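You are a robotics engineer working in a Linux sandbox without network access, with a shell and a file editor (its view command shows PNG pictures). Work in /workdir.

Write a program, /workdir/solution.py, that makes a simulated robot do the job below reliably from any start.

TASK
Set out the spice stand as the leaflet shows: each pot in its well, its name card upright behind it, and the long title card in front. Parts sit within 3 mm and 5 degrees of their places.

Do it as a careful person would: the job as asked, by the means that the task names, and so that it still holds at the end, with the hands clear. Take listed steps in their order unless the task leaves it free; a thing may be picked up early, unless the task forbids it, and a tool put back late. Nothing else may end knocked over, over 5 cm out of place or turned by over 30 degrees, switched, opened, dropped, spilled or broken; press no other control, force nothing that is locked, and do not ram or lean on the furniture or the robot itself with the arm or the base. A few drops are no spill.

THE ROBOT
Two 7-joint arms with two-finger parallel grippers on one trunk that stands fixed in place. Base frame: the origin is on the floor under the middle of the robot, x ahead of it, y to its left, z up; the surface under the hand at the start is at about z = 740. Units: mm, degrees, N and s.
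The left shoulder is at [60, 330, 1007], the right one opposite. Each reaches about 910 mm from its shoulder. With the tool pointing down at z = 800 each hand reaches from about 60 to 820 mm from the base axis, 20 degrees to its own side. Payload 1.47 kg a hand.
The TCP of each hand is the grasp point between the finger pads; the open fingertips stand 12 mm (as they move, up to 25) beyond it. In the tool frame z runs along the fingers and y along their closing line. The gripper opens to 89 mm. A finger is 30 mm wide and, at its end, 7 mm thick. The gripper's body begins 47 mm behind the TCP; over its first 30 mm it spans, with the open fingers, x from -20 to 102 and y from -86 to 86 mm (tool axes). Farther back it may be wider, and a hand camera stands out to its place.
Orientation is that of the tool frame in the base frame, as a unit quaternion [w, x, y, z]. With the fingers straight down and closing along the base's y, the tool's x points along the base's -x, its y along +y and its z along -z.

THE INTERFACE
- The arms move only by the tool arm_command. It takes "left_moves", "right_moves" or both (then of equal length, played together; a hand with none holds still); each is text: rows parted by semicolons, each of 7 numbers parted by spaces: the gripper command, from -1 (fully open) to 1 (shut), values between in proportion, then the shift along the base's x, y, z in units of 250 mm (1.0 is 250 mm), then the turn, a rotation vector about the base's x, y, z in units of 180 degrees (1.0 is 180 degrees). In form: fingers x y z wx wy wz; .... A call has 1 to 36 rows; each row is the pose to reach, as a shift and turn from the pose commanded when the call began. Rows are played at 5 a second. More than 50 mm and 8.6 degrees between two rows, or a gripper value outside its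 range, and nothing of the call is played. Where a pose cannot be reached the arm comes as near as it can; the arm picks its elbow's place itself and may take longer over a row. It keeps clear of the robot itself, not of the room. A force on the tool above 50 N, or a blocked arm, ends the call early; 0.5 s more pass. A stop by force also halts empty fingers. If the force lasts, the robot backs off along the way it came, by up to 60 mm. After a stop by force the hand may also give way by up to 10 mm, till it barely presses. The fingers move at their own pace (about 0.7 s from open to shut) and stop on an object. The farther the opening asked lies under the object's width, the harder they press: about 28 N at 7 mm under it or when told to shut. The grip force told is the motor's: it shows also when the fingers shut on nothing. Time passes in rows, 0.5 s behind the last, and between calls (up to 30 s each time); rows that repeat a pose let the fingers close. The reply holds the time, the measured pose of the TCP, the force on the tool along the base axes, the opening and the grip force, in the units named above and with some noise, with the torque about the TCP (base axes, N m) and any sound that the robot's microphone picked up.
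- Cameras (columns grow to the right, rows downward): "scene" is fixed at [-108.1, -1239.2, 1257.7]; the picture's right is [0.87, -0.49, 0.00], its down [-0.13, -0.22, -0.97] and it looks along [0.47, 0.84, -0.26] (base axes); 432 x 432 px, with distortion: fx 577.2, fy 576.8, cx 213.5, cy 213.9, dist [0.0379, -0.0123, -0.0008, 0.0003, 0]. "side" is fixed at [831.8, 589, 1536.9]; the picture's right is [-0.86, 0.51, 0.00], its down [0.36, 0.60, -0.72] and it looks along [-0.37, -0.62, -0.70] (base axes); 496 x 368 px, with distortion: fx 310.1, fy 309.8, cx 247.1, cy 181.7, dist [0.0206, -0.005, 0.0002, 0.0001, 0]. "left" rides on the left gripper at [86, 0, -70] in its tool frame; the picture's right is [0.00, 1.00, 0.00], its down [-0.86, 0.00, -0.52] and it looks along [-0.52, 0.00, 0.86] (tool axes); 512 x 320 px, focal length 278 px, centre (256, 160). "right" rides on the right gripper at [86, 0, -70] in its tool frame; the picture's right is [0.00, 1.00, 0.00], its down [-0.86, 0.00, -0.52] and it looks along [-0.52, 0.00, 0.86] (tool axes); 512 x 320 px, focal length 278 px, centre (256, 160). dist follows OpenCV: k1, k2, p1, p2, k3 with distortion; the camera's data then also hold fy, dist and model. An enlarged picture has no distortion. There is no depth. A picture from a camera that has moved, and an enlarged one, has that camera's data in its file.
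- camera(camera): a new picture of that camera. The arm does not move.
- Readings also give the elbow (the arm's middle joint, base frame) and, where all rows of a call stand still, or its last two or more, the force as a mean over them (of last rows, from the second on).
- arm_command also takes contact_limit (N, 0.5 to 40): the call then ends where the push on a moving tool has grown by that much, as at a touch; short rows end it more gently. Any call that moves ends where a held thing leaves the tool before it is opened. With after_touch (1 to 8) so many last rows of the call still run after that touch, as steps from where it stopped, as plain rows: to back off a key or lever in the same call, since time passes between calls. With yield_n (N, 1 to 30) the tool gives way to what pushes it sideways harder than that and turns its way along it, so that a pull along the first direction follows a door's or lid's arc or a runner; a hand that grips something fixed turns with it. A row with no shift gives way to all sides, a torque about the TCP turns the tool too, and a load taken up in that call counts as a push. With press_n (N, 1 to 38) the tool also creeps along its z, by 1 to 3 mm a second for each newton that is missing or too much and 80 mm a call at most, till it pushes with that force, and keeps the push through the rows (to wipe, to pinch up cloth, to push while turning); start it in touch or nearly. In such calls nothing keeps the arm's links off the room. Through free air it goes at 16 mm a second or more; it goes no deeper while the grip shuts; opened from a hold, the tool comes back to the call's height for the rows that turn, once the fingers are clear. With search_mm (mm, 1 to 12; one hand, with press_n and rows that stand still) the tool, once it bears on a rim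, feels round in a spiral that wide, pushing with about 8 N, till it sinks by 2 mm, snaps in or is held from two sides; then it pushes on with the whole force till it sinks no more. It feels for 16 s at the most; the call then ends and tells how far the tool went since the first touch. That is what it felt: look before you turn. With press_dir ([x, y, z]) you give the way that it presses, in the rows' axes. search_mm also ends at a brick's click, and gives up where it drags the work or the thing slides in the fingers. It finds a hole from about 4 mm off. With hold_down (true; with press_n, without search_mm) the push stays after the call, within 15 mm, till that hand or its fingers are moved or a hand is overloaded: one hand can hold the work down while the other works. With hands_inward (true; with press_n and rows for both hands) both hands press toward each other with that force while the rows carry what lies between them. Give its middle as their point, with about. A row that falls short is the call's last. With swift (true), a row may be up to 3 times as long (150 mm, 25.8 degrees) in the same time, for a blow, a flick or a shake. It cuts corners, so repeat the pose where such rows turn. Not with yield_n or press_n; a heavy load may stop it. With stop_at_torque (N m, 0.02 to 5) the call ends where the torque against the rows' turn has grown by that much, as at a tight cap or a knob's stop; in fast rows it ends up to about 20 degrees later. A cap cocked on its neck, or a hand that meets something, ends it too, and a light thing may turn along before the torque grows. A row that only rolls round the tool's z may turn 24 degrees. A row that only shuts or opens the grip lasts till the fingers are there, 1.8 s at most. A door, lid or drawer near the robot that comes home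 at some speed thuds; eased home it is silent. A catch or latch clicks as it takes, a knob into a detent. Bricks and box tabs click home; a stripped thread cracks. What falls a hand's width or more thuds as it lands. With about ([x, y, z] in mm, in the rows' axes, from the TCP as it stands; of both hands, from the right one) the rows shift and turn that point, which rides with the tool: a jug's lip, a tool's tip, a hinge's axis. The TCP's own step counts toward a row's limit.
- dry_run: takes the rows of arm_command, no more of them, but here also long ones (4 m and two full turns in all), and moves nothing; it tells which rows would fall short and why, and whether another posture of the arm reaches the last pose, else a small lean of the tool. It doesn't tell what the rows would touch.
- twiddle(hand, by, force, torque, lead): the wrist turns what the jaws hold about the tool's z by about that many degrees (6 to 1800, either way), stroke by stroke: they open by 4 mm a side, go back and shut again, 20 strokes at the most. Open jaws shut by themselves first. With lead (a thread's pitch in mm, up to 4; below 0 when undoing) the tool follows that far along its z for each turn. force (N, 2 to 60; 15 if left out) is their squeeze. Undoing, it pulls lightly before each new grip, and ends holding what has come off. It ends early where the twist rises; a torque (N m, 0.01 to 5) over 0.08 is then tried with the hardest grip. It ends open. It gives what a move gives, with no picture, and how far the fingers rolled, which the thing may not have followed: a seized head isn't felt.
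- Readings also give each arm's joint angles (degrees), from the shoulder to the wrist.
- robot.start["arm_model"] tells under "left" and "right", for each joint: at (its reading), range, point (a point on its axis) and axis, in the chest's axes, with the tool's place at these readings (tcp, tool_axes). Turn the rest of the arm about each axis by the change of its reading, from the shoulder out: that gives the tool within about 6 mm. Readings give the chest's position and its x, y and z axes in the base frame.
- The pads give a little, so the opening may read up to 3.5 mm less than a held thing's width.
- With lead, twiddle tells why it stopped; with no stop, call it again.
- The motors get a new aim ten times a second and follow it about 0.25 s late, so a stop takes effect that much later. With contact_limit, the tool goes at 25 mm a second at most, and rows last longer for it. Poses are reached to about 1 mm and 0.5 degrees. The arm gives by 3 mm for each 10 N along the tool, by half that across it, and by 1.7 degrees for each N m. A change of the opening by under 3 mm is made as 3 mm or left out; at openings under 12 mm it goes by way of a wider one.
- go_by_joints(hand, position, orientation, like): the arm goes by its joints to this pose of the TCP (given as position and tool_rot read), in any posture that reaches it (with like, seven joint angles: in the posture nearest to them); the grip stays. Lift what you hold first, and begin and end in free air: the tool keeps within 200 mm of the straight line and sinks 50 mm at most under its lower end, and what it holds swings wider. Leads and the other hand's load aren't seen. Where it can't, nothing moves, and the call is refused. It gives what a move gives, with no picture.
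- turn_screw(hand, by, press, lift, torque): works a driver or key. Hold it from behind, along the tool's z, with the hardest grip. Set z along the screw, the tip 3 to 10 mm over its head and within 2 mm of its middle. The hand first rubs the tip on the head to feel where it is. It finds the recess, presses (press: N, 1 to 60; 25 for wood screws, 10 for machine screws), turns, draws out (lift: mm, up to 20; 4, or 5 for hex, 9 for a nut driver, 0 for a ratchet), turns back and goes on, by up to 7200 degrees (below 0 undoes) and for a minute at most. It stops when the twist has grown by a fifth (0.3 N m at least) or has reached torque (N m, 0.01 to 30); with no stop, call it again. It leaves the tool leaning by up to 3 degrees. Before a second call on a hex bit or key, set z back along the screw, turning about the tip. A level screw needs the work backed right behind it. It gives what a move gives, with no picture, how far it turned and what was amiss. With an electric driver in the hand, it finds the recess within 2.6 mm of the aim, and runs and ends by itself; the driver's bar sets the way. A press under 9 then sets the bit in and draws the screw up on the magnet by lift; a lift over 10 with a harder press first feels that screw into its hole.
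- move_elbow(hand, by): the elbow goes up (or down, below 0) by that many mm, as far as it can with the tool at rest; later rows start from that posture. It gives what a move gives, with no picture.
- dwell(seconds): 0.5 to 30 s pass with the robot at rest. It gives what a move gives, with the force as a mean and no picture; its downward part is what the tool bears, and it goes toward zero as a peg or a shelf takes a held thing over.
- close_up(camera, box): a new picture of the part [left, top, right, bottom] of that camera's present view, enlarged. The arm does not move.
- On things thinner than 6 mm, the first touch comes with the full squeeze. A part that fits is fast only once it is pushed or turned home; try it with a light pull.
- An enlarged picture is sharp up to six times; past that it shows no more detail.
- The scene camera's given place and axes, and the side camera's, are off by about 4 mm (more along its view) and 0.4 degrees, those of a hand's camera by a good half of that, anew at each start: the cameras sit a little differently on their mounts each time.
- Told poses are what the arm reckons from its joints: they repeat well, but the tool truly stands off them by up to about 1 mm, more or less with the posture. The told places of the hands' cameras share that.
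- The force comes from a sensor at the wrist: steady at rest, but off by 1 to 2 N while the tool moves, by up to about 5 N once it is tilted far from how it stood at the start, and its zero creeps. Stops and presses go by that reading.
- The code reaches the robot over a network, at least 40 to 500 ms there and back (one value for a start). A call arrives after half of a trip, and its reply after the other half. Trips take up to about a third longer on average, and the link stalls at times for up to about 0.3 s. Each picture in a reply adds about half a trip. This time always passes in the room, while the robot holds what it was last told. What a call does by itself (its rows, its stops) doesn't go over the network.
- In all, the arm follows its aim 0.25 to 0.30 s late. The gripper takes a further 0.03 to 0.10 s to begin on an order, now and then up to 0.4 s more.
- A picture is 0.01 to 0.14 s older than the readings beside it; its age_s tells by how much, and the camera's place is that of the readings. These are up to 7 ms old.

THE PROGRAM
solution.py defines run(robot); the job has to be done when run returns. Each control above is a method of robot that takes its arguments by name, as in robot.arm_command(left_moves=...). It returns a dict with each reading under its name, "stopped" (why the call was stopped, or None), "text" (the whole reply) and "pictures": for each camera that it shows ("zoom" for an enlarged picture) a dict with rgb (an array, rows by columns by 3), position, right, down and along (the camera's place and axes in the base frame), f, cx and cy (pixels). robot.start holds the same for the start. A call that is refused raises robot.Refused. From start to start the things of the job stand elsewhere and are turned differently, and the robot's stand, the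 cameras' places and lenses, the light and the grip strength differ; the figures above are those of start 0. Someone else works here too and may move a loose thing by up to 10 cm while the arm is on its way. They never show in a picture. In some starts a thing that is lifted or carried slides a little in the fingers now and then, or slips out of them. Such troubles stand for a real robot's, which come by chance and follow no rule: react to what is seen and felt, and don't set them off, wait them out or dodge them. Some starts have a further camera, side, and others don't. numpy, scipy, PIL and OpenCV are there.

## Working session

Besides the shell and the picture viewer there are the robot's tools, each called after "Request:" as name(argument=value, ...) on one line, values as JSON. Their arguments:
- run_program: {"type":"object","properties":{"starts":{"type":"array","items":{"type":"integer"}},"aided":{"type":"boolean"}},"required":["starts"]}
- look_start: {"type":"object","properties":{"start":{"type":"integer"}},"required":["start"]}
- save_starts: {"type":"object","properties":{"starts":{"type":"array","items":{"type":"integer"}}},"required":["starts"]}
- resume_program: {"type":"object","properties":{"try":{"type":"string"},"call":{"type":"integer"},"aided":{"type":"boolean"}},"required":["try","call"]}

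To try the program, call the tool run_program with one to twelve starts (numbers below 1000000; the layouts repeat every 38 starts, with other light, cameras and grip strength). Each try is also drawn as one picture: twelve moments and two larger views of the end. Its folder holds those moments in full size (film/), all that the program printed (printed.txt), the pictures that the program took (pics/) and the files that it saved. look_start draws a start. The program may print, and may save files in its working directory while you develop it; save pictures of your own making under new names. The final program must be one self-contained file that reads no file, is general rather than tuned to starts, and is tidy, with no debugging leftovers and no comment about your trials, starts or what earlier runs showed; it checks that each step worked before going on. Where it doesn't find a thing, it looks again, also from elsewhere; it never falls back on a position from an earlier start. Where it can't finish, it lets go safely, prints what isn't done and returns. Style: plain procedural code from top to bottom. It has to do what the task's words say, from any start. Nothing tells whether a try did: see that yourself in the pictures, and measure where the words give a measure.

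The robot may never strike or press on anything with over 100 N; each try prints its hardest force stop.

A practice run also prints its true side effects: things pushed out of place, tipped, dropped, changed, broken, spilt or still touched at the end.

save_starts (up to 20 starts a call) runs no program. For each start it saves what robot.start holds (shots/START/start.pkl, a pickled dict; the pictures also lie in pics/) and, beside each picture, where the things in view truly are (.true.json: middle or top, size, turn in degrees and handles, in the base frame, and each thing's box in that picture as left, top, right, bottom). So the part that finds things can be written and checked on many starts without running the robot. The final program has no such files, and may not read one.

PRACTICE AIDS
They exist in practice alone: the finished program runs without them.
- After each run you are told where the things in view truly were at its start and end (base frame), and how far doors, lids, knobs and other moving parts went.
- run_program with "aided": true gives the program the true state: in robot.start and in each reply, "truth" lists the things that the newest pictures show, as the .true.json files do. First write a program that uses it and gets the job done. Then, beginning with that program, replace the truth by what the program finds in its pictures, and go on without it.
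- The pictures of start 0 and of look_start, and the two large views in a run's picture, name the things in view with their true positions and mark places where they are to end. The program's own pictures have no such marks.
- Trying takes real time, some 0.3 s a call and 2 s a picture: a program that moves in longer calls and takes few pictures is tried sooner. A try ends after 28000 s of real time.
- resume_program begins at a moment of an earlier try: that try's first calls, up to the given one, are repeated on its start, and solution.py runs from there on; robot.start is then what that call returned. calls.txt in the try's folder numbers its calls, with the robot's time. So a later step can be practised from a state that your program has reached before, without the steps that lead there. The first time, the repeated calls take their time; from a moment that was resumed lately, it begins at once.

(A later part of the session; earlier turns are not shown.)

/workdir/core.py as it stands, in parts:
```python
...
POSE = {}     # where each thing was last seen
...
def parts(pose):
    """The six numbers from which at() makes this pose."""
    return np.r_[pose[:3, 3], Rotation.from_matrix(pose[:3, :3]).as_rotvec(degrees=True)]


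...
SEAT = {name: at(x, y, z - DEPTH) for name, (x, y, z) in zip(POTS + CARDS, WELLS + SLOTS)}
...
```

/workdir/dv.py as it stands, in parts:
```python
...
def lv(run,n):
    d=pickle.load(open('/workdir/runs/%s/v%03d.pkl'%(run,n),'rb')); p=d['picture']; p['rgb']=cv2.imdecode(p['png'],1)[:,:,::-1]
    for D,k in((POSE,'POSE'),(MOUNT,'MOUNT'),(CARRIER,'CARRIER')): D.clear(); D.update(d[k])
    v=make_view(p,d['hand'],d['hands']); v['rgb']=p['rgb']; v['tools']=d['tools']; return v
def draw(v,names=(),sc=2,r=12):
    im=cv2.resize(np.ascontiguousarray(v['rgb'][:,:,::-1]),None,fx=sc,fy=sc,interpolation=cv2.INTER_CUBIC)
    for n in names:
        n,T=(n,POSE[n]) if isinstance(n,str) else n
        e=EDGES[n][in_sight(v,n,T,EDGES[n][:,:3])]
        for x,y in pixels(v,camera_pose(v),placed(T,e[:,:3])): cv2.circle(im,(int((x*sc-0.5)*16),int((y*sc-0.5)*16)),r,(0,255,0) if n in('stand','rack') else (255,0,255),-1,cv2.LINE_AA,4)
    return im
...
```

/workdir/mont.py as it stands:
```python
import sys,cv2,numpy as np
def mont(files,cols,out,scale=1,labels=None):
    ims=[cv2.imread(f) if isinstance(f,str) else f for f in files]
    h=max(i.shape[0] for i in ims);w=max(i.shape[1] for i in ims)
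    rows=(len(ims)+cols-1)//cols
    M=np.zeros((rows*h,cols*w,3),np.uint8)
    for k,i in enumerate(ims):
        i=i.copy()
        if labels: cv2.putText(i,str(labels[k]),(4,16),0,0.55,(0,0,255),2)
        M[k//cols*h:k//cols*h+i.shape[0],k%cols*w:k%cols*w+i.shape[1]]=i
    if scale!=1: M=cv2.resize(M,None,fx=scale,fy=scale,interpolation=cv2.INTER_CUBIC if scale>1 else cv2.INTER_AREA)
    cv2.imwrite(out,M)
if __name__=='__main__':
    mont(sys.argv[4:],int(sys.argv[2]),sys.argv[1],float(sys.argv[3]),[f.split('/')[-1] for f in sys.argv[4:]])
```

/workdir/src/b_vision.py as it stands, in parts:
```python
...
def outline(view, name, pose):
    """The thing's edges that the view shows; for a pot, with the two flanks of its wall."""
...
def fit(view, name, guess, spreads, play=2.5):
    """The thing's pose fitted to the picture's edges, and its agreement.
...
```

```bash
cd /workdir && sed -n 598,700p runs/045_start23/log.txt | cut -c1-190; python3 dv.py 045_start23 1.5 38 53 71 74 93 100 raw
```

```text
 805.1   fit v89 rack [ 672.6 -313.1  740.     0.     0.   -81.1] q 0.94
 805.1   fit v89 title card [ 593.7 -325.4  752.2    0.2   -0.2  -81.2] q 0.95
 806.9   mv r [ 594. -326.  839.] e [-0.5  0.2  0.5] 0.1 sl 184 roll 278 w 13.2 F [-1.  0. -1.] j [-2 21  2]  
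 809.7   mv r [ 594. -326.  801.] e [-0.6  0.2  0.3] 0.1 sl 189 roll 278 w 13.2 F [-0.  0. -0.] j [ 1 25  0]  
 809.7   lower short -0.3
 811.3   mv r [ 594. -326.  801.] e [0. 0. 0.] 0.0 sl 188 roll 278 w 2.4 F [-0.  0. -0.] j [ 1 25  0]  
 812.9   mv r [ 594. -326.  816.] e [-0.4 -0.   0.2] 0.1 sl 187 roll 278 w 2.4 F [-0.  1. -1.] j [ 1 23  0]  
 814.4   mv r [ 594. -326.  856.] e [-0.5  0.3  0.6] 0.1 sl 180 roll 278 w 2.4 F [-1.  0. -1.] j [ 0 20  0]  
 818.1   mv r [498.  -5. 857.] e [-0.3  0.3 -0.2] 0.3 sl 168 roll 234 w 2.4 F [-0.  0. -1.] j [26 22 11]  
 819.9   mv r [498.  -5. 826.] e [-0.3  0.2  0.4] 0.3 sl 174 roll 234 w 2.4 F [-0.  0. -0.] j [27 25 11]  
 819.9   fit v90 stand [584.6  -2.6 740.    0.    0.  -88.1] q 0.82
 819.9   fit v91 stand [585.   -1.7 739.9   0.    0.1 -88.3] q 0.86
 819.9   fit v91 title card [498.2  -4.8 777.   -0.   -0.  -88.5] q 0.92
 819.9 HELD title card [-0.33 -0.01  0.45 -0.    0.12  0.  ]
 822.1   mv r [498.  -6. 814.] e [-0.4  0.8 -0. ] 0.4 sl 176 roll 234 w 2.4 F [-0.  0. -0.] j [27 26 11]  
 824.9   mv r [498.  -6. 796.] e [-0.4  0.5 -0.2] 0.4 sl 178 roll 234 w 2.4 F [-0.  0. -0.] j [27 28 10]  
 824.9   lower short 0.2
 826.5   mv r [498.  -6. 796.] e [0. 0. 0.] 0.0 sl 178 roll 234 w 12.9 F [-0.  1. -0.] j [27 28 10]  
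 828.8   mv r [499.  -7. 796.] e [-0.6  0.4 -0.1] 0.0 sl 178 roll 235 w 3.9 F [-0.  0. -0.] j [27 28 10]  
 830.4   mv r [499.  -7. 796.] e [0. 0. 0.] 0.0 sl 178 roll 235 w 12.9 F [-0.  0. -0.] j [27 28 10]  
 831.9   mv r [499.  -6. 824.] e [0.2 0.3 0.1] 0.1 sl 175 roll 234 w 12.9 F [-0.  0. -1.] j [26 25 11]  
 833.8   mv r [498.  -6. 864.] e [-0.1  0.1  0.1] 0.0 sl 168 roll 234 w 12.9 F [-0.  1. -1.] j [26 21 12]  
 833.8   fit v92 stand [584.8  -2.7 740.    0.    0.  -88.3] q 0.88
 833.8   fit v92 title card [497.8  -5.3 746.2   0.1  -0.  -88.5] q 0.96
 833.8 SITS v92 title card right [-0.  -0.   0.2  0.1  0.  -0.2] TRUE tilt 0
 835.2   mv l [353.  17. 955.] e [ 0.2  0.5 -0.1] 0.1 sl 361 roll 47 w 88.5 F [-2. -1.  1.] j [ 21 -25  33]  
 838.4   park left [ 560.  479. 1020.] [ -17.    8.    1.   98.    0.   74. -122.] 
 842.4   mv r [ 542.   -4. 1006.] e [-0.1 -0.1  0.2] 0.3 sl 109 roll 327 w 88.8 F [-0.  0. -0.] j [15 18 24]  
 842.4   fit v93 stand [584.7  -2.3 740.    0.    0.  -88.4] q 0.85
 842.4   fit v93 salt pot d [ 0.7  0.3 -0.1 -0.2  0.1 -0. ] q 0.97
 842.4 SITS v93 salt pot right [ 0.7  0.3 -0.1 -0.2  0.1 -0. ] TRUE tilt 0
 842.4   fit v93 pepper pot d [ 0.3  0.6 -0.4 -0.3  0.  -0. ] q 0.86
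 842.4 SITS v93 pepper pot right [ 0.3  0.6 -0.4 -0.3  0.  -0. ] TRUE tilt 0
 842.4   fit v93 sumac pot d [ 1.9 -0.3  0.   0.2  0.3 -0. ] q 0.72
 842.4 SITS v93 sumac pot right [ 1.9 -0.3  0.   0.2  0.3 -0. ] TRUE tilt 21
 842.4   fit v93 salt card [663.1  74.8 782.5  -2.3   2.  -88.3] q 0.52
 842.4 SITS v93 salt card leaning [-0.8 -0.4 -0.5 -2.7 -0.2  0. ] TRUE tilt 0
 842.4   fit v93 pepper card [665.7   0.3 782.7  -0.4   0.4 -88.4] q 0.95
 842.4 SITS v93 pepper card right [-0.3  0.1 -0.3 -0.5  0.  -0. ] TRUE tilt 0
 842.4   fit v93 sumac card [667.8 -73.9 782.7   0.3   0.1 -88.3] q 0.91
 842.4 SITS v93 sumac card right [-0.1  0.1 -0.3  0.1  0.3  0. ] TRUE tilt 0
 842.4   fit v93 paprika pot d [ 0.  -0.2 -0.6 -0.2 -0.3 -0. ] q 0.94
 842.4 SITS v93 paprika pot right [ 0.  -0.2 -0.6 -0.2 -0.3 -0. ] TRUE tilt 0
 842.4   fit v93 turmeric pot d [-0.3  0.2 -0.4 -0.2 -0.1 -0. ] q 0.98
 842.4 SITS v93 turmeric pot right [-0.3  0.2 -0.4 -0.2 -0.1 -0. ] TRUE tilt 0
 842.4   fit v93 oregano pot d [ 0.  -0.3 -1.  -0.5  0.5 -0. ] q 0.94
 842.4 SITS v93 oregano pot right [ 0.  -0.3 -1.  -0.5  0.5 -0. ] TRUE tilt 0
 842.4   fit v93 paprika card [578.7  70.9 757.    0.1  -0.6 -88.4] q 0.77
 842.4 SITS v93 paprika card right [ 0.7  0.1  0.   0.4 -0.3  0. ] TRUE tilt 0
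 842.4   fit v93 turmeric card [580.5  -2.7 757.   -3.6   3.3 -88.3] q 0.81
 842.4 SITS v93 turmeric card leaning [ 0.3 -0.2  0.  -4.4 -0.2  0. ] TRUE tilt 5
 842.4   fit v93 oregano card [582.9 -75.6 757.2  -0.9   0.5 -88.4] q 0.79
 842.4 SITS v93 oregano card right [-0.7  0.2  0.2 -0.9 -0.3 -0. ] TRUE tilt 4
 842.4   fit v93 title card [497.8  -5.4 746.    0.4   0.1 -88.5] q 0.88
 842.4 SITS v93 title card right [ 0.7  0.1 -0.   0.2  0.4 -0.2] TRUE tilt 0
 842.4 INSPECT ['salt card', 'turmeric card']
 842.4 PART salt card
 845.6   park right [ 561. -479. 1020.] [ -16.    9.   -1.   98.    0.   74. -122.] 
 850.1   mv l [657.  72. 954.] e [-0.4  0.3 -0.1] 0.3 sl 61 roll 45 w 88.5 F [-1. -0.  0.] j [12 35 19]  
 850.1   fit v94 stand [585.5  -1.  740.    0.    0.  -88.1] q 0.81
 850.1   fit v94 salt card [663.7  76.  783.2   0.3   0.1 -88. ] q 0.62
 850.1 SITS v94 salt card right [-0.4 -0.2  0.2  0.1  0.3  0. ] TRUE tilt 0
 850.1 PART turmeric card
 850.1   park right [ 561. -478. 1020.] [ -16.    9.   -1.   98.    0.   74. -122.] 
 852.5   mv l [575.  -4. 927.] e [-0.   0.3  0.4] 0.3 sl 101 roll 55 w 88.5 F [-1. -0.  0.] j [18 29 21]  
 852.5   fit v95 stand [585.4  -1.1 740.    0.    0.  -88.1] q 0.86
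 852.5   fit v95 turmeric card [581.1  -1.7 757.5  -3.6   3.3 -88. ] q 0.84
 852.5 SITS v95 turmeric card leaning [ 0.4 -0.3  0.5 -4.4 -0.1  0.1] TRUE tilt 5
 852.5 STRAIGHTEN turmeric card
 854.2   mv l [575.  -4. 954.] e [ 0.  -0.1  0.6] 0.2 sl 92 roll 55 w 88.5 F [-1. -0.  0.] j [18 28 22]  
 856.8   park left [ 561.  478. 1019.] [ -18.    9.    2.   98.   -0.   74. -121.] 
 861.7   mv r [580.  -1. 881.] e [ 0.3 -0.3 -0.3] 0.1 sl 95 roll 239 w 19.5 F [-0.  0. -0.] j [18 34 18]  
 861.7   fit v96 stand [584.8  -2.4 740.    0.    0.  -88.3] q 0.87
 863.5   mv r [580.  -3. 851.] e [-0.1 -0.1  0. ] 0.2 sl 102 roll 239 w 19.5 F [-0.  0. -0.] j [18 36 18]  
 865.5   mv r [580.  -3. 840.] e [-0.1  0.1  0. ] 0.2 sl 104 roll 239 w 19.5 F [ 0.  1. -0.] j [18 36 17]  
 865.5   lower short 0.0
 868.0   mv r [580.  -2. 840.] e [ 0.   0.1 -0.1] 0.2 sl 104 roll 239 w 3.6 F [-0.  0. -0.] j [18 36 17]  
 869.6   mv r [580.  -2. 840.] e [0. 0. 0.] 0.0 sl 104 roll 239 w 12.3 F [-0.  1. -0.] j [18 36 17]  
 870.7   mv r [580.  -2. 858.] e [0.4 0.1 0. ] 0.2 sl 100 roll 239 w 12.3 F [-0.  0. -1.] j [18 35 18]  
 872.7   mv r [580.  -3. 893.] e [-0.3  0.2  0.1] 0.2 sl 93 roll 239 w 12.3 F [-0.  0. -0.] j [18 33 18]  
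 874.3   mv r [580.  -2. 955.] e [ 0.3 -0.4  0. ] 0.1 sl 76 roll 239 w 12.3 F [-0.  0. -1.] j [18 30 19]  
 877.4   park right [ 561. -480. 1020.] [ -23.    9.    6.   98.   -1.   74. -121.] 
 882.2   mv l [574.  -5. 927.] e [0.  0.2 0.4] 0.2 sl 100 roll 55 w 88.5 F [-1.  0. -0.] j [16 29 24]  
 882.2   fit v97 stand [585.4  -0.9 740.    0.    0.  -88.1] q 0.84
 882.2   fit v97 turmeric card [581.2  -1.5 757.5  -3.7   3.5 -88. ] q 0.80
 882.2 SITS v97 turmeric card leaning [ 0.4 -0.2  0.5 -4.6 -0.1  0. ] TRUE tilt 5
 882.2 STRAIGHTEN turmeric card
 884.0   mv l [574.  -5. 955.] e [-0.   0.1 -0.3] 0.2 sl 91 roll 55 w 88.5 F [-0.  0. -1.] j [16 28 24]  
 885.8   park left [ 559.  481. 1020.] [ -20.    9.    4.   98.   -0.   74. -121.] 
 890.7   mv r [580.  -1. 881.] e [ 0.2 -0.3 -0.5] 0.2 sl 95 roll 239 w 19.5 F [-0.  0. -0.] j [17 34 20]  
 890.7   fit v98 stand [584.4  -2.4 740.    0.    0.  -88.2] q 0.87
 892.5   mv r [580.  -2. 851.] e [ 0.2 -0.1  0.1] 0.2 sl 102 roll 239 w 19.5 F [-0.  0. -1.] j [17 36 20]  
 894.5   mv r [579.  -3. 840.] e [-0.1 -0.4  0.3] 0.2 sl 104 roll 239 w 19.5 F [-0.  1. -0.] j [17 37 20]  
 894.5   lower short -0.3
 897.0   mv r [579.  -2. 840.] e [ 0.  -0.4  0.2] 0.2 sl 104 roll 239 w 3.3 F [-0.  0. -0.] j [17 37 20]  
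 898.6   mv r [579.  -2. 840.] e [0. 0. 0.] 0.0 sl 104 roll 239 w 13.2 F [-0.  1.  0.] j [17 37 20]  
 899.7   mv r [579.  -2. 859.] e [ 0.2 -0.  -0.7] 0.1 sl 101 roll 239 w 13.2 F [-0.  0. -0.] j [17 35 20]  
 901.7   mv r [579.  -3. 893.] e [-0.3 -0.1  0.2] 0.1 sl 94 roll 239 w 13.2 F [-0.  0. -0.] j [17 33 20]  
 903.3   mv r [579.  -3. 956.] e [-0.1 -0.1 -0.5] 0.1 sl 76 roll 239 w 13.2 F [-0.  0.  0.] j [17 31 21]  
 905.6   park right [ 560. -480. 1020.] [ -21.    9.    5.   98.   -0.   74. -121.] 
 909.7   mv l [574.  -5. 928.] e [-0.3 -0.3 -0.1] 0.2 sl 100 roll 55 w 88.5 F [-1. -0.  0.] j [15 30 25]  
 909.7   fit v99 stand [585.4  -1.  740.    0.    0.  -88.1] q 0.86
 909.7   fit v99 turmeric card [581.1  -0.9 757.5   0.6   0.2 -88. ] q 0.80
```

View /workdir/v/a.png

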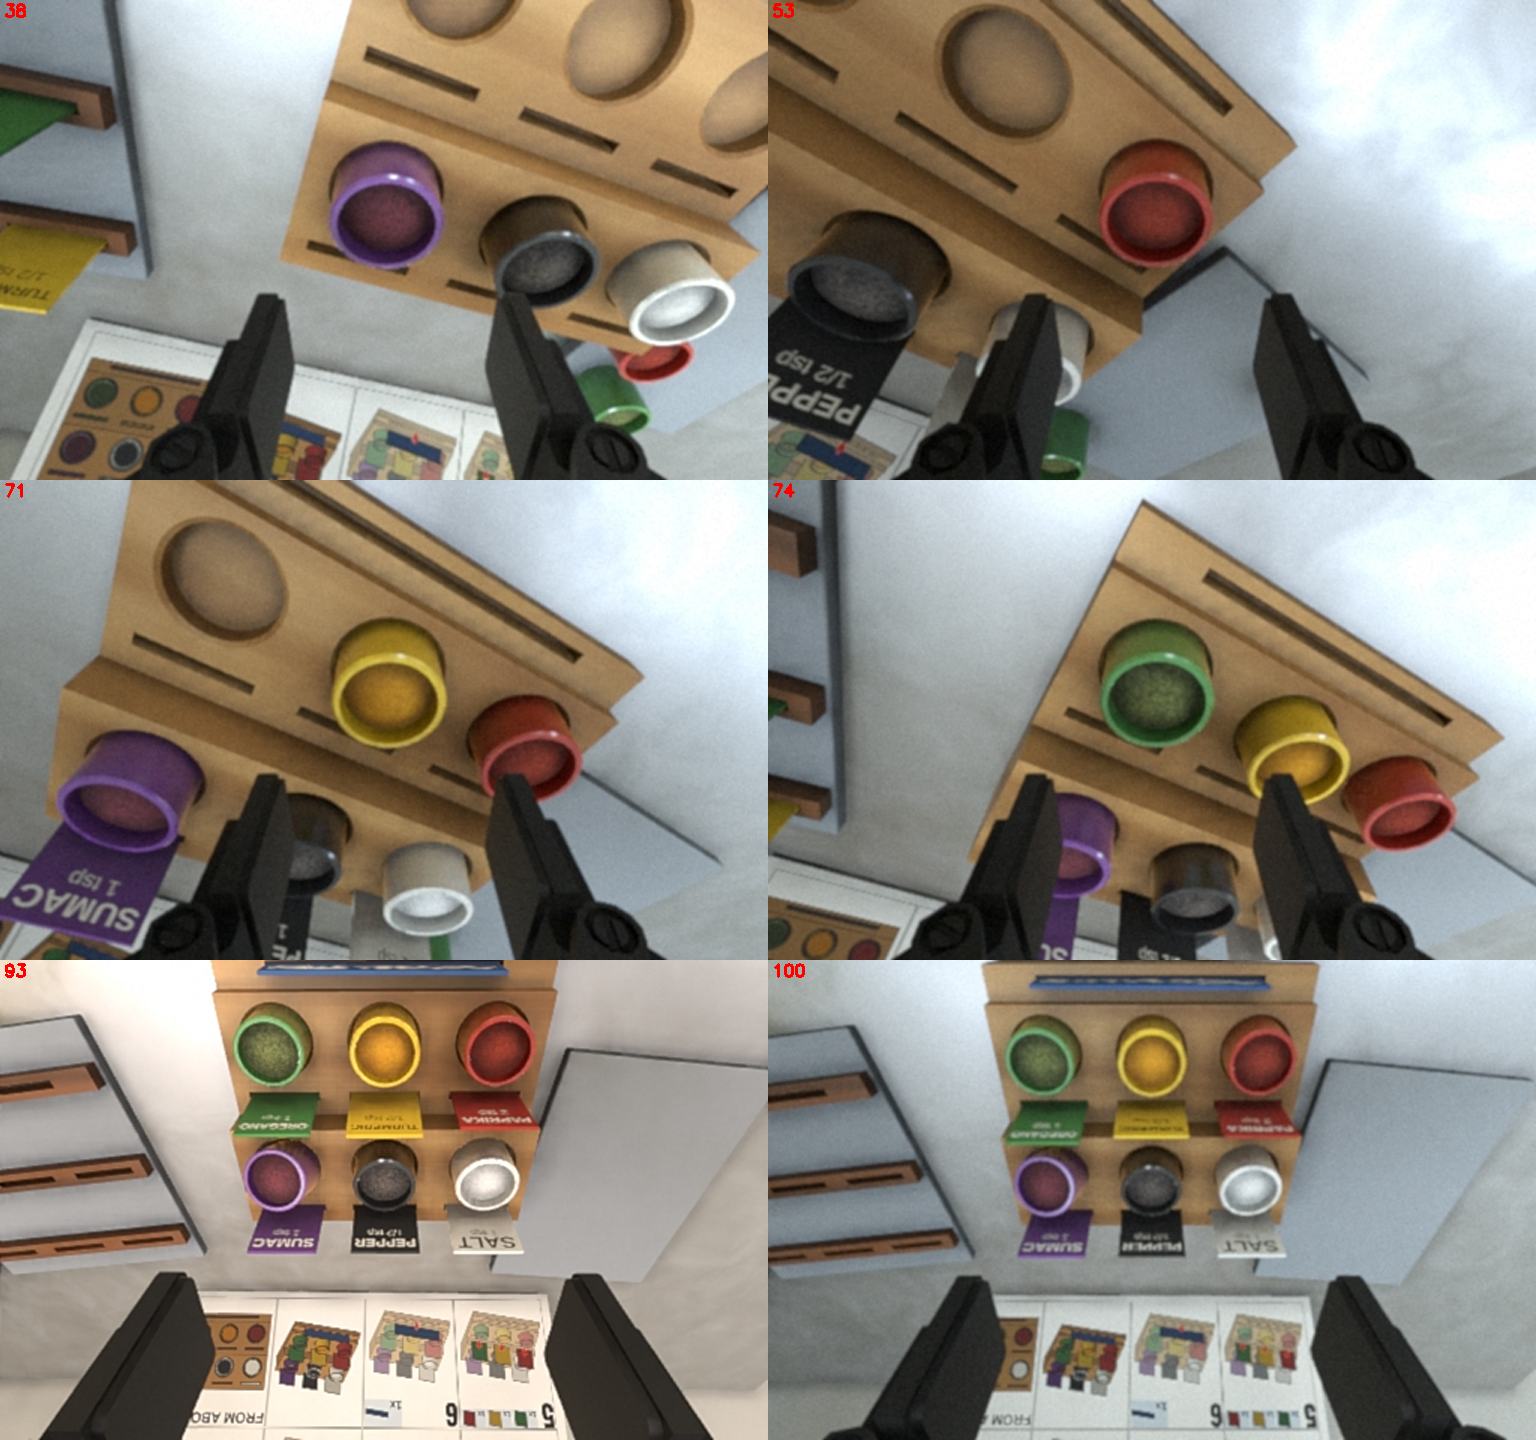

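```bash
cd /workdir && sed -n 505,595p runs/045_start23/log.txt | cut -c1-150 | grep -v "fit v"; cat > t15.py <<'E'
from dv import *
for n in list(range(38,101)):
    v=lv('045_start23',n)
    seat=POSE['stand']@SEAT['sumac pot']
    POSE.pop('sumac pot',None)
    p,q=fit(v,'sumac pot',seat,(2,2,1,1,1,0),3)
    if q>0: print(n,v['hand'],parts(inv(seat)@p).round(1),'%.2f'%q, len(outline(v,'sumac pot',seat)))
E
python3 t15.py
```

```text
 688.3 PART paprika card
 691.9   mv l [433.  81. 953.] e [0.1 0.1 0.1] 0.1 sl 359 roll 38 w 88.5 F [-2. -0.  1.] j [ 12 -20  26]  
 695.1   mv r [ 762. -370.  886.] e [-0.6 -0.1  0.5] 0.2 sl 17 roll 280 w 12.9 F [-0.  0. -0.] j [ 0 54 -1]  
 696.8   mv r [ 763. -369.  856.] e [ 0.3  0.1 -0.7] 0.2 sl 22 roll 279 w 12.9 F [-0.  0. -0.] j [ 0 55 -1]  
 699.6   mv r [ 762. -369.  816.] e [ 0.3 -0.1  0.3] 0.2 sl 26 roll 279 w 12.9 F [-0.  0. -1.] j [ 0 57 -1]  
 699.6   lower short -0.3
 701.1   mv r [ 762. -369.  816.] e [0. 0. 0.] 0.0 sl 26 roll 279 w 2.4 F [-0.  0. -1.] j [ 0 57 -1]  
 702.7   mv r [ 762. -369.  832.] e [ 0.  -0.1  0.2] 0.1 sl 25 roll 279 w 2.4 F [-0. -0. -0.] j [ 0 56 -1]  
 705.0   mv r [ 763. -369.  895.] e [0.3 0.1 0.8] 0.1 sl 15 roll 280 w 2.4 F [-0.  0. -1.] j [ 0 54  0]  
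 709.8   mv r [580.  75. 895.] e [-0.2  0.7  0.8] 0.2 sl 23 roll 232 w 2.4 F [-0.  0. -0.] j [39 50  4]  
 711.7   mv r [579.  75. 853.] e [ 0.1  0.2 -0.3] 0.2 sl 31 roll 232 w 2.4 F [-0.  0. -0.] j [38 52  4]  
 711.7 HELD paprika card [ 23.22   0.    -9.94  -0.   -21.27  -0.  ]
 713.5   mv r [579.  74. 864.] e [-0.4 -0.3  1. ] 0.2 sl 30 roll 232 w 2.4 F [-0.  0. -1.] j [38 51  4]  
 715.5   mv r [579.  68. 867.] e [-0.1  0.1  0.2] 0.2 sl 90 roll 236 w 2.4 F [-0.  0. -1.] j [25 37 13]  
 715.5 HELD paprika card [ 0.24  0.    0.15 -0.    0.61  0.  ]
 717.7   mv r [579.  69. 855.] e [ 0.1  0.5 -0.1] 0.3 sl 89 roll 236 w 2.4 F [-0. -0. -0.] j [26 38 12]  
 720.5   mv r [578.  69. 836.] e [-0.3 -0.  -0.1] 0.3 sl 92 roll 237 w 2.4 F [ 0.  0. -0.] j [26 40 12]  
 720.5   lower short 0.1
 722.0   mv r [578.  69. 836.] e [0. 0. 0.] 0.0 sl 92 roll 237 w 12.9 F [-0.  0. -0.] j [26 40 12]  
 724.4   mv r [578.  69. 836.] e [0. 0. 0.] 0.0 sl 92 roll 237 w 3.9 F [-0.  0. -0.] j [26 40 12]  
 725.9   mv r [578.  69. 836.] e [0. 0. 0.] 0.0 sl 92 roll 237 w 12.9 F [0. 0. 0.] j [26 40 12]  
 727.3   mv r [578.  68. 864.] e [-0.3 -0.3  0.2] 0.2 sl 89 roll 236 w 12.9 F [-0.  0. -1.] j [25 38 13]  
 729.3   mv r [578.  69. 904.] e [ 0.1 -0.1 -0.1] 0.0 sl 80 roll 236 w 12.9 F [-1.  0. -0.] j [25 35 13]  
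 729.3 SITS v80 paprika card right [-0.6  0.9 -0.  -0.4 -0.1 -0.1] TRUE tilt 2
 729.3 PART turmeric card
 731.5   mv l [435.  19. 953.] e [ 0.5  0.3 -0. ] 0.2 sl 322 roll 39 w 88.5 F [-2. -0.  1.] j [ 11 -12  32]  
 735.3   mv r [ 740. -229.  887.] e [-0.2 -0.3  0.4] 0.2 sl 23 roll 270 w 12.9 F [-0.  0. -1.] j [ 6 51  5]  
 737.1   mv r [ 740. -229.  855.] e [-0.2  0.2 -0.4] 0.2 sl 29 roll 270 w 12.9 F [-0. -0. -0.] j [ 6 52  5]  
 740.0   mv r [ 740. -229.  817.] e [ 0.1 -0.1  0.1] 0.2 sl 34 roll 270 w 12.9 F [-1.  0. -0.] j [ 6 54  5]  
 740.0   lower short -0.1
 741.5   mv r [ 740. -229.  817.] e [0. 0. 0.] 0.0 sl 34 roll 270 w 2.4 F [-0. -0. -0.] j [ 6 54  5]  
 743.1   mv r [ 740. -229.  832.] e [ 0. -0.  0.] 0.1 sl 32 roll 270 w 2.4 F [-1.  0. -1.] j [ 6 53  5]  
 745.4   mv r [ 740. -228.  923.] e [ 0.8 -0.3  1.1] 0.1 sl 15 roll 270 w 2.4 F [-0.  0. -1.] j [ 6 51  5]  
 748.6   mv r [580.  -2. 924.] e [ 0.2 -0.2 -0.1] 0.5 sl 86 roll 239 w 2.4 F [-0.  0. -1.] j [25 31 10]  
 751.0   mv r [580.  -2. 853.] e [-0.1 -0.   0. ] 0.1 sl 102 roll 239 w 2.4 F [-0.  0. -0.] j [26 34  7]  
 751.0 HELD turmeric card [ 0.34 -0.   -0.48  0.   -0.33 -0.  ]
 753.2   mv r [580.  -2. 841.] e [ 0.3 -0.1  0.7] 0.4 sl 103 roll 239 w 2.4 F [-0.  0. -0.] j [26 36  7]  
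 755.9   mv r [580.  -2. 823.] e [ 0.4 -0.  -0.2] 0.4 sl 106 roll 239 w 2.4 F [-0.  0. -0.] j [26 37  7]  
 755.9   lower short 0.2
 757.5   mv r [581.  -2. 823.] e [0. 0. 0.] 0.0 sl 105 roll 239 w 12.9 F [-0.  0. -1.] j [26 37  8]  
 759.9   mv r [581.  -2. 823.] e [-0.   0.1 -0.1] 0.0 sl 106 roll 239 w 3.9 F [-0.  0. -0.] j [26 37  7]  
 761.5   mv r [581.  -2. 823.] e [0. 0. 0.] 0.0 sl 106 roll 239 w 12.9 F [-0.  0. -0.] j [26 37  7]  
 762.9   mv r [581.  -2. 850.] e [-0.2  0.2  0.5] 0.2 sl 102 roll 239 w 12.9 F [-0.  0. -0.] j [26 35  8]  
 764.8   mv r [580.  -2. 891.] e [ 0.  -0.1  0.2] 0.0 sl 94 roll 239 w 12.9 F [ 0.  0. -1.] j [26 32  8]  
 764.8 SITS v84 turmeric card right [-0.3 -0.   0.  -0.4 -0.1  0. ] TRUE tilt 4
 764.8 PART oregano card
 767.2   mv l [440. -43. 953.] e [ 0.2 -0.4  0.5] 0.1 sl 280 roll 38 w 88.5 F [-2. -0.  0.] j [11 -2 36]  
 770.5   mv r [ 661. -242.  887.] e [-0.5 -0.2  0.1] 0.3 sl 103 roll 270 w 12.9 F [-0.  0. -1.] j [ 4 30  5]  
 772.3   mv r [ 661. -242.  855.] e [-0.2  0.1  0.1] 0.2 sl 109 roll 270 w 12.9 F [-0.  1. -0.] j [ 4 33  5]  
 775.1   mv r [ 661. -242.  816.] e [ 0.  -0.2  0.5] 0.3 sl 115 roll 270 w 12.9 F [-0.  0. -0.] j [ 4 36  5]  
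 775.1   lower short -0.5
 777.0   mv r [ 661. -242.  817.] e [0. 0. 0.] 0.0 sl 115 roll 270 w 2.4 F [-0.  0. -0.] j [ 4 36  5]  
 778.6   mv r [ 661. -242.  832.] e [-0.   0.1 -0.4] 0.3 sl 113 roll 270 w 2.4 F [-0.  0. -0.] j [ 4 34  5]  
 780.0   mv r [ 661. -242.  871.] e [ 0.2 -0.1  0.8] 0.1 sl 106 roll 270 w 2.4 F [-0.  1. -1.] j [ 4 32  6]  
 782.5   mv r [583. -76. 872.] e [ 0.4  0.  -0.5] 0.3 sl 132 roll 246 w 2.4 F [-0.  0. -1.] j [20 26  7]  
 784.2   mv r [583. -77. 853.] e [-0.3  0.3  0. ] 0.3 sl 135 roll 246 w 2.4 F [-0.  0. -0.] j [20 28  7]  
 784.2 HELD oregano card [ 0.19 -0.    0.03  0.    0.31 -0.  ]
 786.5   mv r [583. -75. 841.] e [ 0.6  0.2 -0.2] 0.3 sl 135 roll 245 w 2.4 F [-0.  1. -0.] j [20 29  7]  
 789.3   mv r [583. -75. 823.] e [ 0.6  0.2 -0.6] 0.3 sl 137 roll 245 w 2.4 F [-0.  1. -0.] j [20 31  7]  
 789.3   lower short 0.6
 790.8   mv r [581. -75. 822.] e [0. 0. 0.] 0.0 sl 139 roll 245 w 12.3 F [-3.  1.  1.] j [20 31  7]  
 793.2   mv r [584. -76. 823.] e [-0.8  1.6  0.3] 0.3 sl 136 roll 245 w 5.1 F [-1.  1. -1.] j [20 31  7]  
 794.8   mv r [583. -75. 823.] e [0. 0. 0.] 0.0 sl 138 roll 245 w 12.3 F [-5. -0.  2.] j [20 31  7]  
 796.1   mv r [584. -76. 851.] e [-0.7  0.9 -0.3] 0.2 sl 133 roll 245 w 13.2 F [-0.  0. -0.] j [20 29  7]  
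 798.1   mv r [585. -76. 891.] e [-0.8  1.5  0. ] 0.2 sl 124 roll 245 w 13.2 F [ 0.  0. -1.] j [20 26  7]  
 798.1 SITS v88 oregano card right [0.3 0.6 0.  0.7 0.  0. ] TRUE tilt 4
 798.1 PART title card
38 left [ 0.3 -0.5 -0.1 -0.4 -0.3 -0. ] 0.94 80
44 right [ 0.1  0.4  0.  -0.   0.1  0. ] 0.92 31
45 left [-0.6  0.3 -0.  -0.6  0.2 -0. ] 0.93 75
46 right [ 0.1  0.5  0.  -0.1  0.2  0. ] 0.94 26
48 right [ 0.6 -0.  -0.1  0.2  0.4 -0. ] 0.97 81
49 left [-1.   1.1  0.4  0.3  0.1  0. ] 0.92 75
50 right [-0.1 -0.1 -0.3  0.3  0.5 -0. ] 0.92 81
55 left [-0.  -0.9 -0.5 -0.4  0.3  0. ] 0.85 77
64 left [-0.6 -0.3 -0.3 -0.5  0.2  0. ] 0.86 77
65 left [-0.2 -0.3 -0.3 -0.3  0.6 -0. ] 0.86 66
70 left [-0.1  0.3  0.1 -0.7 -0.1  0. ] 0.89 56
71 left [ 0.3 -0.2 -0.3 -0.8  0.   0. ] 0.92 73
74 left [ 0.2 -0.4 -0.3 -0.7 -0.1  0. ] 0.93 37
77 left [ 0.2 -0.5 -0.2 -0.  -0.   0. ] 0.08 34
79 left [ 0.4 -0.2 -0.1 -0.2  0.  -0. ] 0.06 34
83 left [-0.3 -0.2 -0.4 -0.2  0.4  0. ] 0.31 74
84 right [-0.3 -0.4 -0.1  0.1  0.   0. ] 0.02 36
86 right [-1.  -0.1  0.3 -0.3 -0.1  0. ] 0.30 77
88 right [-1.3 -1.3 -0.8 -0.4  0.1  0. ] 0.45 83
92 right [ 0.2 -1.  -0.1  0.3  0.2  0. ] 0.22 76
93 right [ 1.8 -0.2  0.1  0.1  0.3  0. ] 0.75 83
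94 left [ 0.3 -0.9 -0.1  0.1  0.1 -0. ] 0.38 25
95 left [ 0.5  0.5  0.2 -0.1  0.1  0. ] 0.62 79
97 left [-0.8 -0.3  0.   0.6  0.3 -0. ] 0.68 79
99 left [-0.3  0.9  0.2  0.1  0.3  0. ] 0.71 79
100 left [ 1.1 -1.6 -0.2  0.6  0.3 -0. ] 0.72 83
```

```bash
cd /workdir && sed -n 51,108p runs/045_start23/log.txt | cut -c1-170; grep -h HELD runs/0[2-4]*/log.txt | sed 's/\[/ /;s/\]//' | awk '{d=sqrt($5*$5+$7*$7); if (d>3 || $9>4 || $9<-4) print}' | sort -k4,4 | head -80
```

```text
 114.2 PART salt pot
 114.2   park right [ 560. -480. 1020.] [ -19.    8.    3.   98.   -0.   73. -121.] 
 118.5   mv l [677. 252. 864.] e [0.5 0.2 0.2] 0.4 sl 101 roll 68 w 60.0 F [-0.  0. -0.] j [ 0 34 12]  
 120.3   mv l [678. 253. 831.] e [ 0.4 -0.1  0.6] 0.4 sl 105 roll 68 w 60.0 F [-0.  0.  0.] j [ 0 37 11]  
 123.1   mv l [678. 253. 794.] e [ 0.3 -0.2 -0.3] 0.4 sl 109 roll 68 w 60.0 F [-0.  0.  0.] j [ 0 40 11]  
 123.1   lower short 0.2
 124.7   mv l [678. 252. 794.] e [0. 0. 0.] 0.0 sl 108 roll 69 w 44.4 F [-0.  0.  1.] j [ 0 40 11]  
 126.3   mv l [679. 253. 810.] e [-0.6 -0.5 -0.5] 0.2 sl 107 roll 68 w 44.4 F [-0.  1.  0.] j [ 0 39 11]  
 126.3   park right [ 560. -480. 1020.] [ -19.    8.    3.   98.   -0.   73. -121.] 
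 127.7   mv l [679. 253. 837.] e [-0.5 -0.4  0.1] 0.2 sl 104 roll 68 w 44.4 F [-0.  1. -0.] j [-1 36 12]  
 130.6   mv l [624.  76. 856.] e [-0.2 -0.1 -0.1] 0.2 sl 106 roll 68 w 44.4 F [-0.  0. -0.] j [11 35 18]  
 130.6   fit v14 stand [585.1  -0.8 740.    0.    0.  -88.2] q 0.93
 130.6   fit v14 salt pot d [ 4.6  0.2 -5.8  0.1  1.9  0. ] q 0.11
 130.6   fit v14 salt pot [619.5  71.  802.2   0.5  -0.8  42.6] q 0.53
 130.6 HELD salt pot [ -7.24  -0.86 -11.95   0.09  -1.     0.  ]
 132.4   mv l [623.  76. 860.] e [-0.1  0.2  0.3] 0.2 sl 106 roll 68 w 44.4 F [-1.  0. -1.] j [11 34 18]  
 134.0   mv l [630.  80. 867.] e [-0.5 -0.3  0.4] 0.1 sl 99 roll 66 w 44.4 F [-0.  0. -0.] j [10 35 19]  
 134.0   fit v15 stand [585.   -0.7 740.    0.    0.  -88.2] q 0.94
 134.0   fit v15 salt pot d [ 6.4  0.1 -2.1 -0.1 -5.4  0. ] q 0.41
 134.0   fit v15 salt pot [633.5  81.7 818.8   5.9 -15.4  41.6] q 0.45
 134.0 HELD salt pot [ 10.94  -0.18   5.16  -0.   -16.26  -0.  ]
 136.7   mv l [632.  82. 862.] e [-0.3  0.2 -0.5] 0.2 sl 69 roll 63 w 44.4 F [ 0.  0. -0.] j [ 3 42 24]  
 136.7   fit v16 stand [584.8  -0.8 740.    0.    0.  -88.2] q 0.92
 136.7   fit v16 salt pot d [ 3.2  0.8 -3.3  0.1 -2.6 -0. ] q 0.58
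 136.7   fit v16 salt pot [636.7  87.5 804.2   6.  -17.5  41.5] q 0.82
 136.7 HELD salt pot [ 17.05   1.55 -10.25  -0.42 -17.94  -0.05]
 138.5   mv l [632.  82. 870.] e [-0.2 -0.4 -0.3] 0.2 sl 67 roll 63 w 44.4 F [-0. -0.  0.] j [ 3 42 24]  
 140.4   mv l [633.  81. 871.] e [-0.2  0.2  0.4] 0.4 sl 28 roll 62 w 44.4 F [ 1. -0. -0.] j [ 0 55 28]  
 140.4   fit v17 stand [585.1  -0.7 740.    0.    0.  -88.3] q 0.90
 140.4   fit v17 salt pot d [-1.1  0.   1.2  0.   2.4 -0. ] q 0.84
 140.4 HELD salt pot [-1.06  0.01  1.2   0.03  2.4   0.  ]
 142.2   mv l [633.  80. 858.] e [-0.3  0.1  0.7] 0.3 sl 35 roll 62 w 44.4 F [ 1. -0.  0.] j [ 0 54 27]  
 144.5   mv l [633.  81. 847.] e [ 3.4  0.3 -6.4] 0.2 sl 35 roll 61 w 44.4 F [-0.  0.  1.] j [ 0 54 27] stopped in row 8 (left hand): the force on the tool changed by as 
 144.5   lower short 7.3
 146.2   mv l [632.  80. 847.] e [ 3.5  0.3 -6.1] 0.2 sl 35 roll 61 w 44.4 F [-0.  0.  1.] j [ 0 54 27] stopped in row 5 (left hand): the force on the tool changed by as 
 146.2   lower short 7.1
 148.1   mv l [633.  80. 871.] e [-0.6 -0.5  0. ] 0.4 sl 31 roll 62 w 44.4 F [ 0. -0.  0.] j [ 0 54 28]  
 148.1   fit v18 stand [585.   -0.8 740.    0.    0.  -88.3] q 0.91
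 148.1   fit v18 salt pot d [ 1.5 -0.  -1.1  0.  -2.5 -0. ] q 0.83
 148.1 HELD salt pot [ 1.49 -0.03 -1.12  0.05 -2.5  -0.  ]
 149.9   mv l [634.  82. 860.] e [-0.7  0.1 -0.7] 0.4 sl 28 roll 62 w 44.4 F [ 1. -0.  0.] j [ 0 56 28]  
 152.2   mv l [634.  81. 847.] e [ 2.7 -0.4 -5.9] 0.4 sl 29 roll 61 w 44.4 F [ 0. -1.  2.] j [ 0 57 28] stopped in row 7 (left hand): the force on the tool changed by as 
 152.2   lower short 6.5
 154.0   mv l [634.  81. 847.] e [ 3.1 -0.6 -5.6] 0.1 sl 29 roll 61 w 44.4 F [ 0. -0.  1.] j [ 0 57 28] stopped in row 5 (left hand): the force on the tool changed by as 
 154.0   lower short 6.4
 156.1   mv l [634.  81. 871.] e [-0.5  0.3  0.3] 0.2 sl 26 roll 62 w 44.4 F [ 1. -0.  0.] j [ 0 56 28]  
 156.1   fit v19 stand [584.9  -0.6 740.    0.    0.  -88.3] q 0.90
 156.1   fit v19 salt pot d [ 1.   0.2  0.1 -0.1 -1.6 -0. ] q 0.85
 156.1 HELD salt pot [ 1.    0.19  0.09 -0.05 -1.6   0.  ]
 157.9   mv l [634.  82. 859.] e [-0.1 -0.   0.1] 0.3 sl 23 roll 62 w 44.4 F [ 1. -0. -0.] j [ 0 58 28]  
 160.2   mv l [633.  81. 846.] e [ 3.4  0.3 -4.4] 0.3 sl 25 roll 61 w 44.4 F [ 0. -1.  1.] j [ 0 59 28] stopped in row 8 (left hand): the force on the tool changed by as 
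 160.2   lower short 5.6
 161.9   mv l [633.  82. 846.] e [ 3.2  0.3 -4.6] 0.4 sl 24 roll 61 w 44.4 F [ 0. -1.  2.] j [ 0 59 28] stopped in row 5 (left hand): the force on the tool changed by as 
 161.9   lower short 5.6
 164.0   mv l [634.  82. 871.] e [-0.4  0.2 -0.4] 0.0 sl 21 roll 62 w 44.4 F [ 1. -1.  0.] j [ 0 58 28]  
Trouble: the salt pot does not go into its place.
 164.0 REGROUP None lost {}  left joints allow a turn about the tool's z of: [60.0, -310.0] 
 164.0   park right [ 560. -480. 1020.] [ -19.    8.    3.   98.   -0.   73. -121.] 
 184.5 HELD salt card  -0.41  0.   -3.04 -0.    2.   -0.  
 195.1 HELD salt card  -1.59  0.   -5.05  0.    2.39  0.  
 195.6 HELD salt card   0.43  0.   -4.23  0.    0.08  0.  
 200.3 HELD salt card  -0.89  0.   -4.16 -0.    1.33  0.  
 222.2 HELD pepper card  -0.72  0.   -3.17  0.    0.94  0.  
 228.3 HELD pepper card  -0.82  0.01 -3.42 -0.    0.94  0.  
 248.8 HELD sumac card    0.19   0.   -21.28  -0.    -0.36   0.  
 288.5 HELD sumac card    0.14   0.01 -11.9   -0.    -0.07   0.  
 346.5 HELD sumac card    0.44   0.01 -12.82  -0.    -0.12   0.  
 388.5 HELD paprika card   0.48  0.   -6.75  0.    0.44  0.  
 426.7 HELD turmeric card    9.39  -0.   -19.69   0.    -7.57  -0.  
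 427.1 HELD turmeric card  -0.58 -0.   -3.19  0.    0.42 -0.  
 433.3 HELD paprika card  -0.06  0.   -3.35 -0.    0.08  0.  
 450.5 HELD paprika card   0.04  0.   -6.47 -0.    0.16  0.  
 463.4 HELD oregano card    1.45   0.   -15.69   0.     0.03   0.  
 488.7 HELD oregano card   0.01  0.   -5.95 -0.    0.01  0.  
 494.1 HELD turmeric card   0.32 -0.   -4.34  0.   -0.35 -0.  
 528.3 HELD turmeric card  -1.4  -0.01 -6.26  0.    1.9  -0.  
 577.9 HELD oregano card    4.99   0.     6.4    0.   -14.25   0.  
 621.6 HELD title card   0.62  0.   -3.71 -0.    0.52 -0.  
 711.7 HELD paprika card   23.22   0.    -9.94  -0.   -21.27  -0.  
 107.5 HELD pepper pot   0.31  0.81 -5.4  -0.08  0.45 -0.  
 118.5 HELD pepper pot   -9.3   -0.04 -13.17   0.11  15.91  -0.01
 122.8 HELD salt pot  -0.97  0.61 -3.81 -0.02  0.73 -0.  
 128.2 HELD pepper pot   1.74 -0.51 -8.02  0.19 -0.29 -0.  
 130.6 HELD salt pot   -7.24  -0.86 -11.95   0.09  -1.     0.  
 134.0 HELD salt pot   10.94  -0.18   5.16  -0.   -16.26  -0.  
 136.7 HELD salt pot   17.05   1.55 -10.25  -0.42 -17.94  -0.05
 141.1 HELD pepper pot   3.9  -0.11 -2.21  0.21 -1.22 -0.  
 150.2 HELD pepper pot   5.68  0.01 -2.44  0.06 -3.52 -0.  
 159.0 HELD pepper pot  -8.62  0.22  4.49  0.5   5.53 -0.01
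 160.2 HELD sumac pot   0.89  0.86 -4.83 -0.29  7.5   0.04
 162.4 HELD sumac pot  -2.36 -0.17  4.36  0.07 -6.85  0.01
 259.1 HELD salt pot    9.48  -0.37   2.64   0.19 -17.29   0.01
 262.0 HELD salt pot   2.35 -0.27  1.19 -0.02 -4.38 -0.  
 302.5 HELD paprika pot   0.09 -0.01 -6.54  0.09  0.78 -0.  
 322.0 HELD turmeric pot  -0.04  1.02 -5.91 -0.05 -0.1  -0.  
 383.3 HELD oregano pot   0.65 -0.33 -6.13  0.21 -0.06  0.  
```

```bash
cd /workdir && cat > t15.py <<'E'
from dv import *
ims=[];ns=[14,15,16,17,20,27,28,29,30]
for n in ns:
    v=lv('045_start23',n)
    im=draw(v,['salt pot'],3,10)
    ims.append(im[300:900,470:1070].copy())
mont(ims,3,'/workdir/v/a.png',0.85,ns)
E
python3 t15.py; cat mont.py
```

```text
import sys,cv2,numpy as np
def mont(files,cols,out,scale=1,labels=None):
    ims=[cv2.imread(f) if isinstance(f,str) else f for f in files]
    h=max(i.shape[0] for i in ims);w=max(i.shape[1] for i in ims)
    rows=(len(ims)+cols-1)//cols
    M=np.zeros((rows*h,cols*w,3),np.uint8)
    for k,i in enumerate(ims):
        i=i.copy()
        if labels: cv2.putText(i,str(labels[k]),(4,16),0,0.55,(0,0,255),2)
        M[k//cols*h:k//cols*h+i.shape[0],k%cols*w:k%cols*w+i.shape[1]]=i
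    if scale!=1: M=cv2.resize(M,None,fx=scale,fy=scale,interpolation=cv2.INTER_CUBIC if scale>1 else cv2.INTER_AREA)
    cv2.imwrite(out,M)
if __name__=='__main__':
    mont(sys.argv[4:],int(sys.argv[2]),sys.argv[1],float(sys.argv[3]),[f.split('/')[-1] for f in sys.argv[4:]])
```

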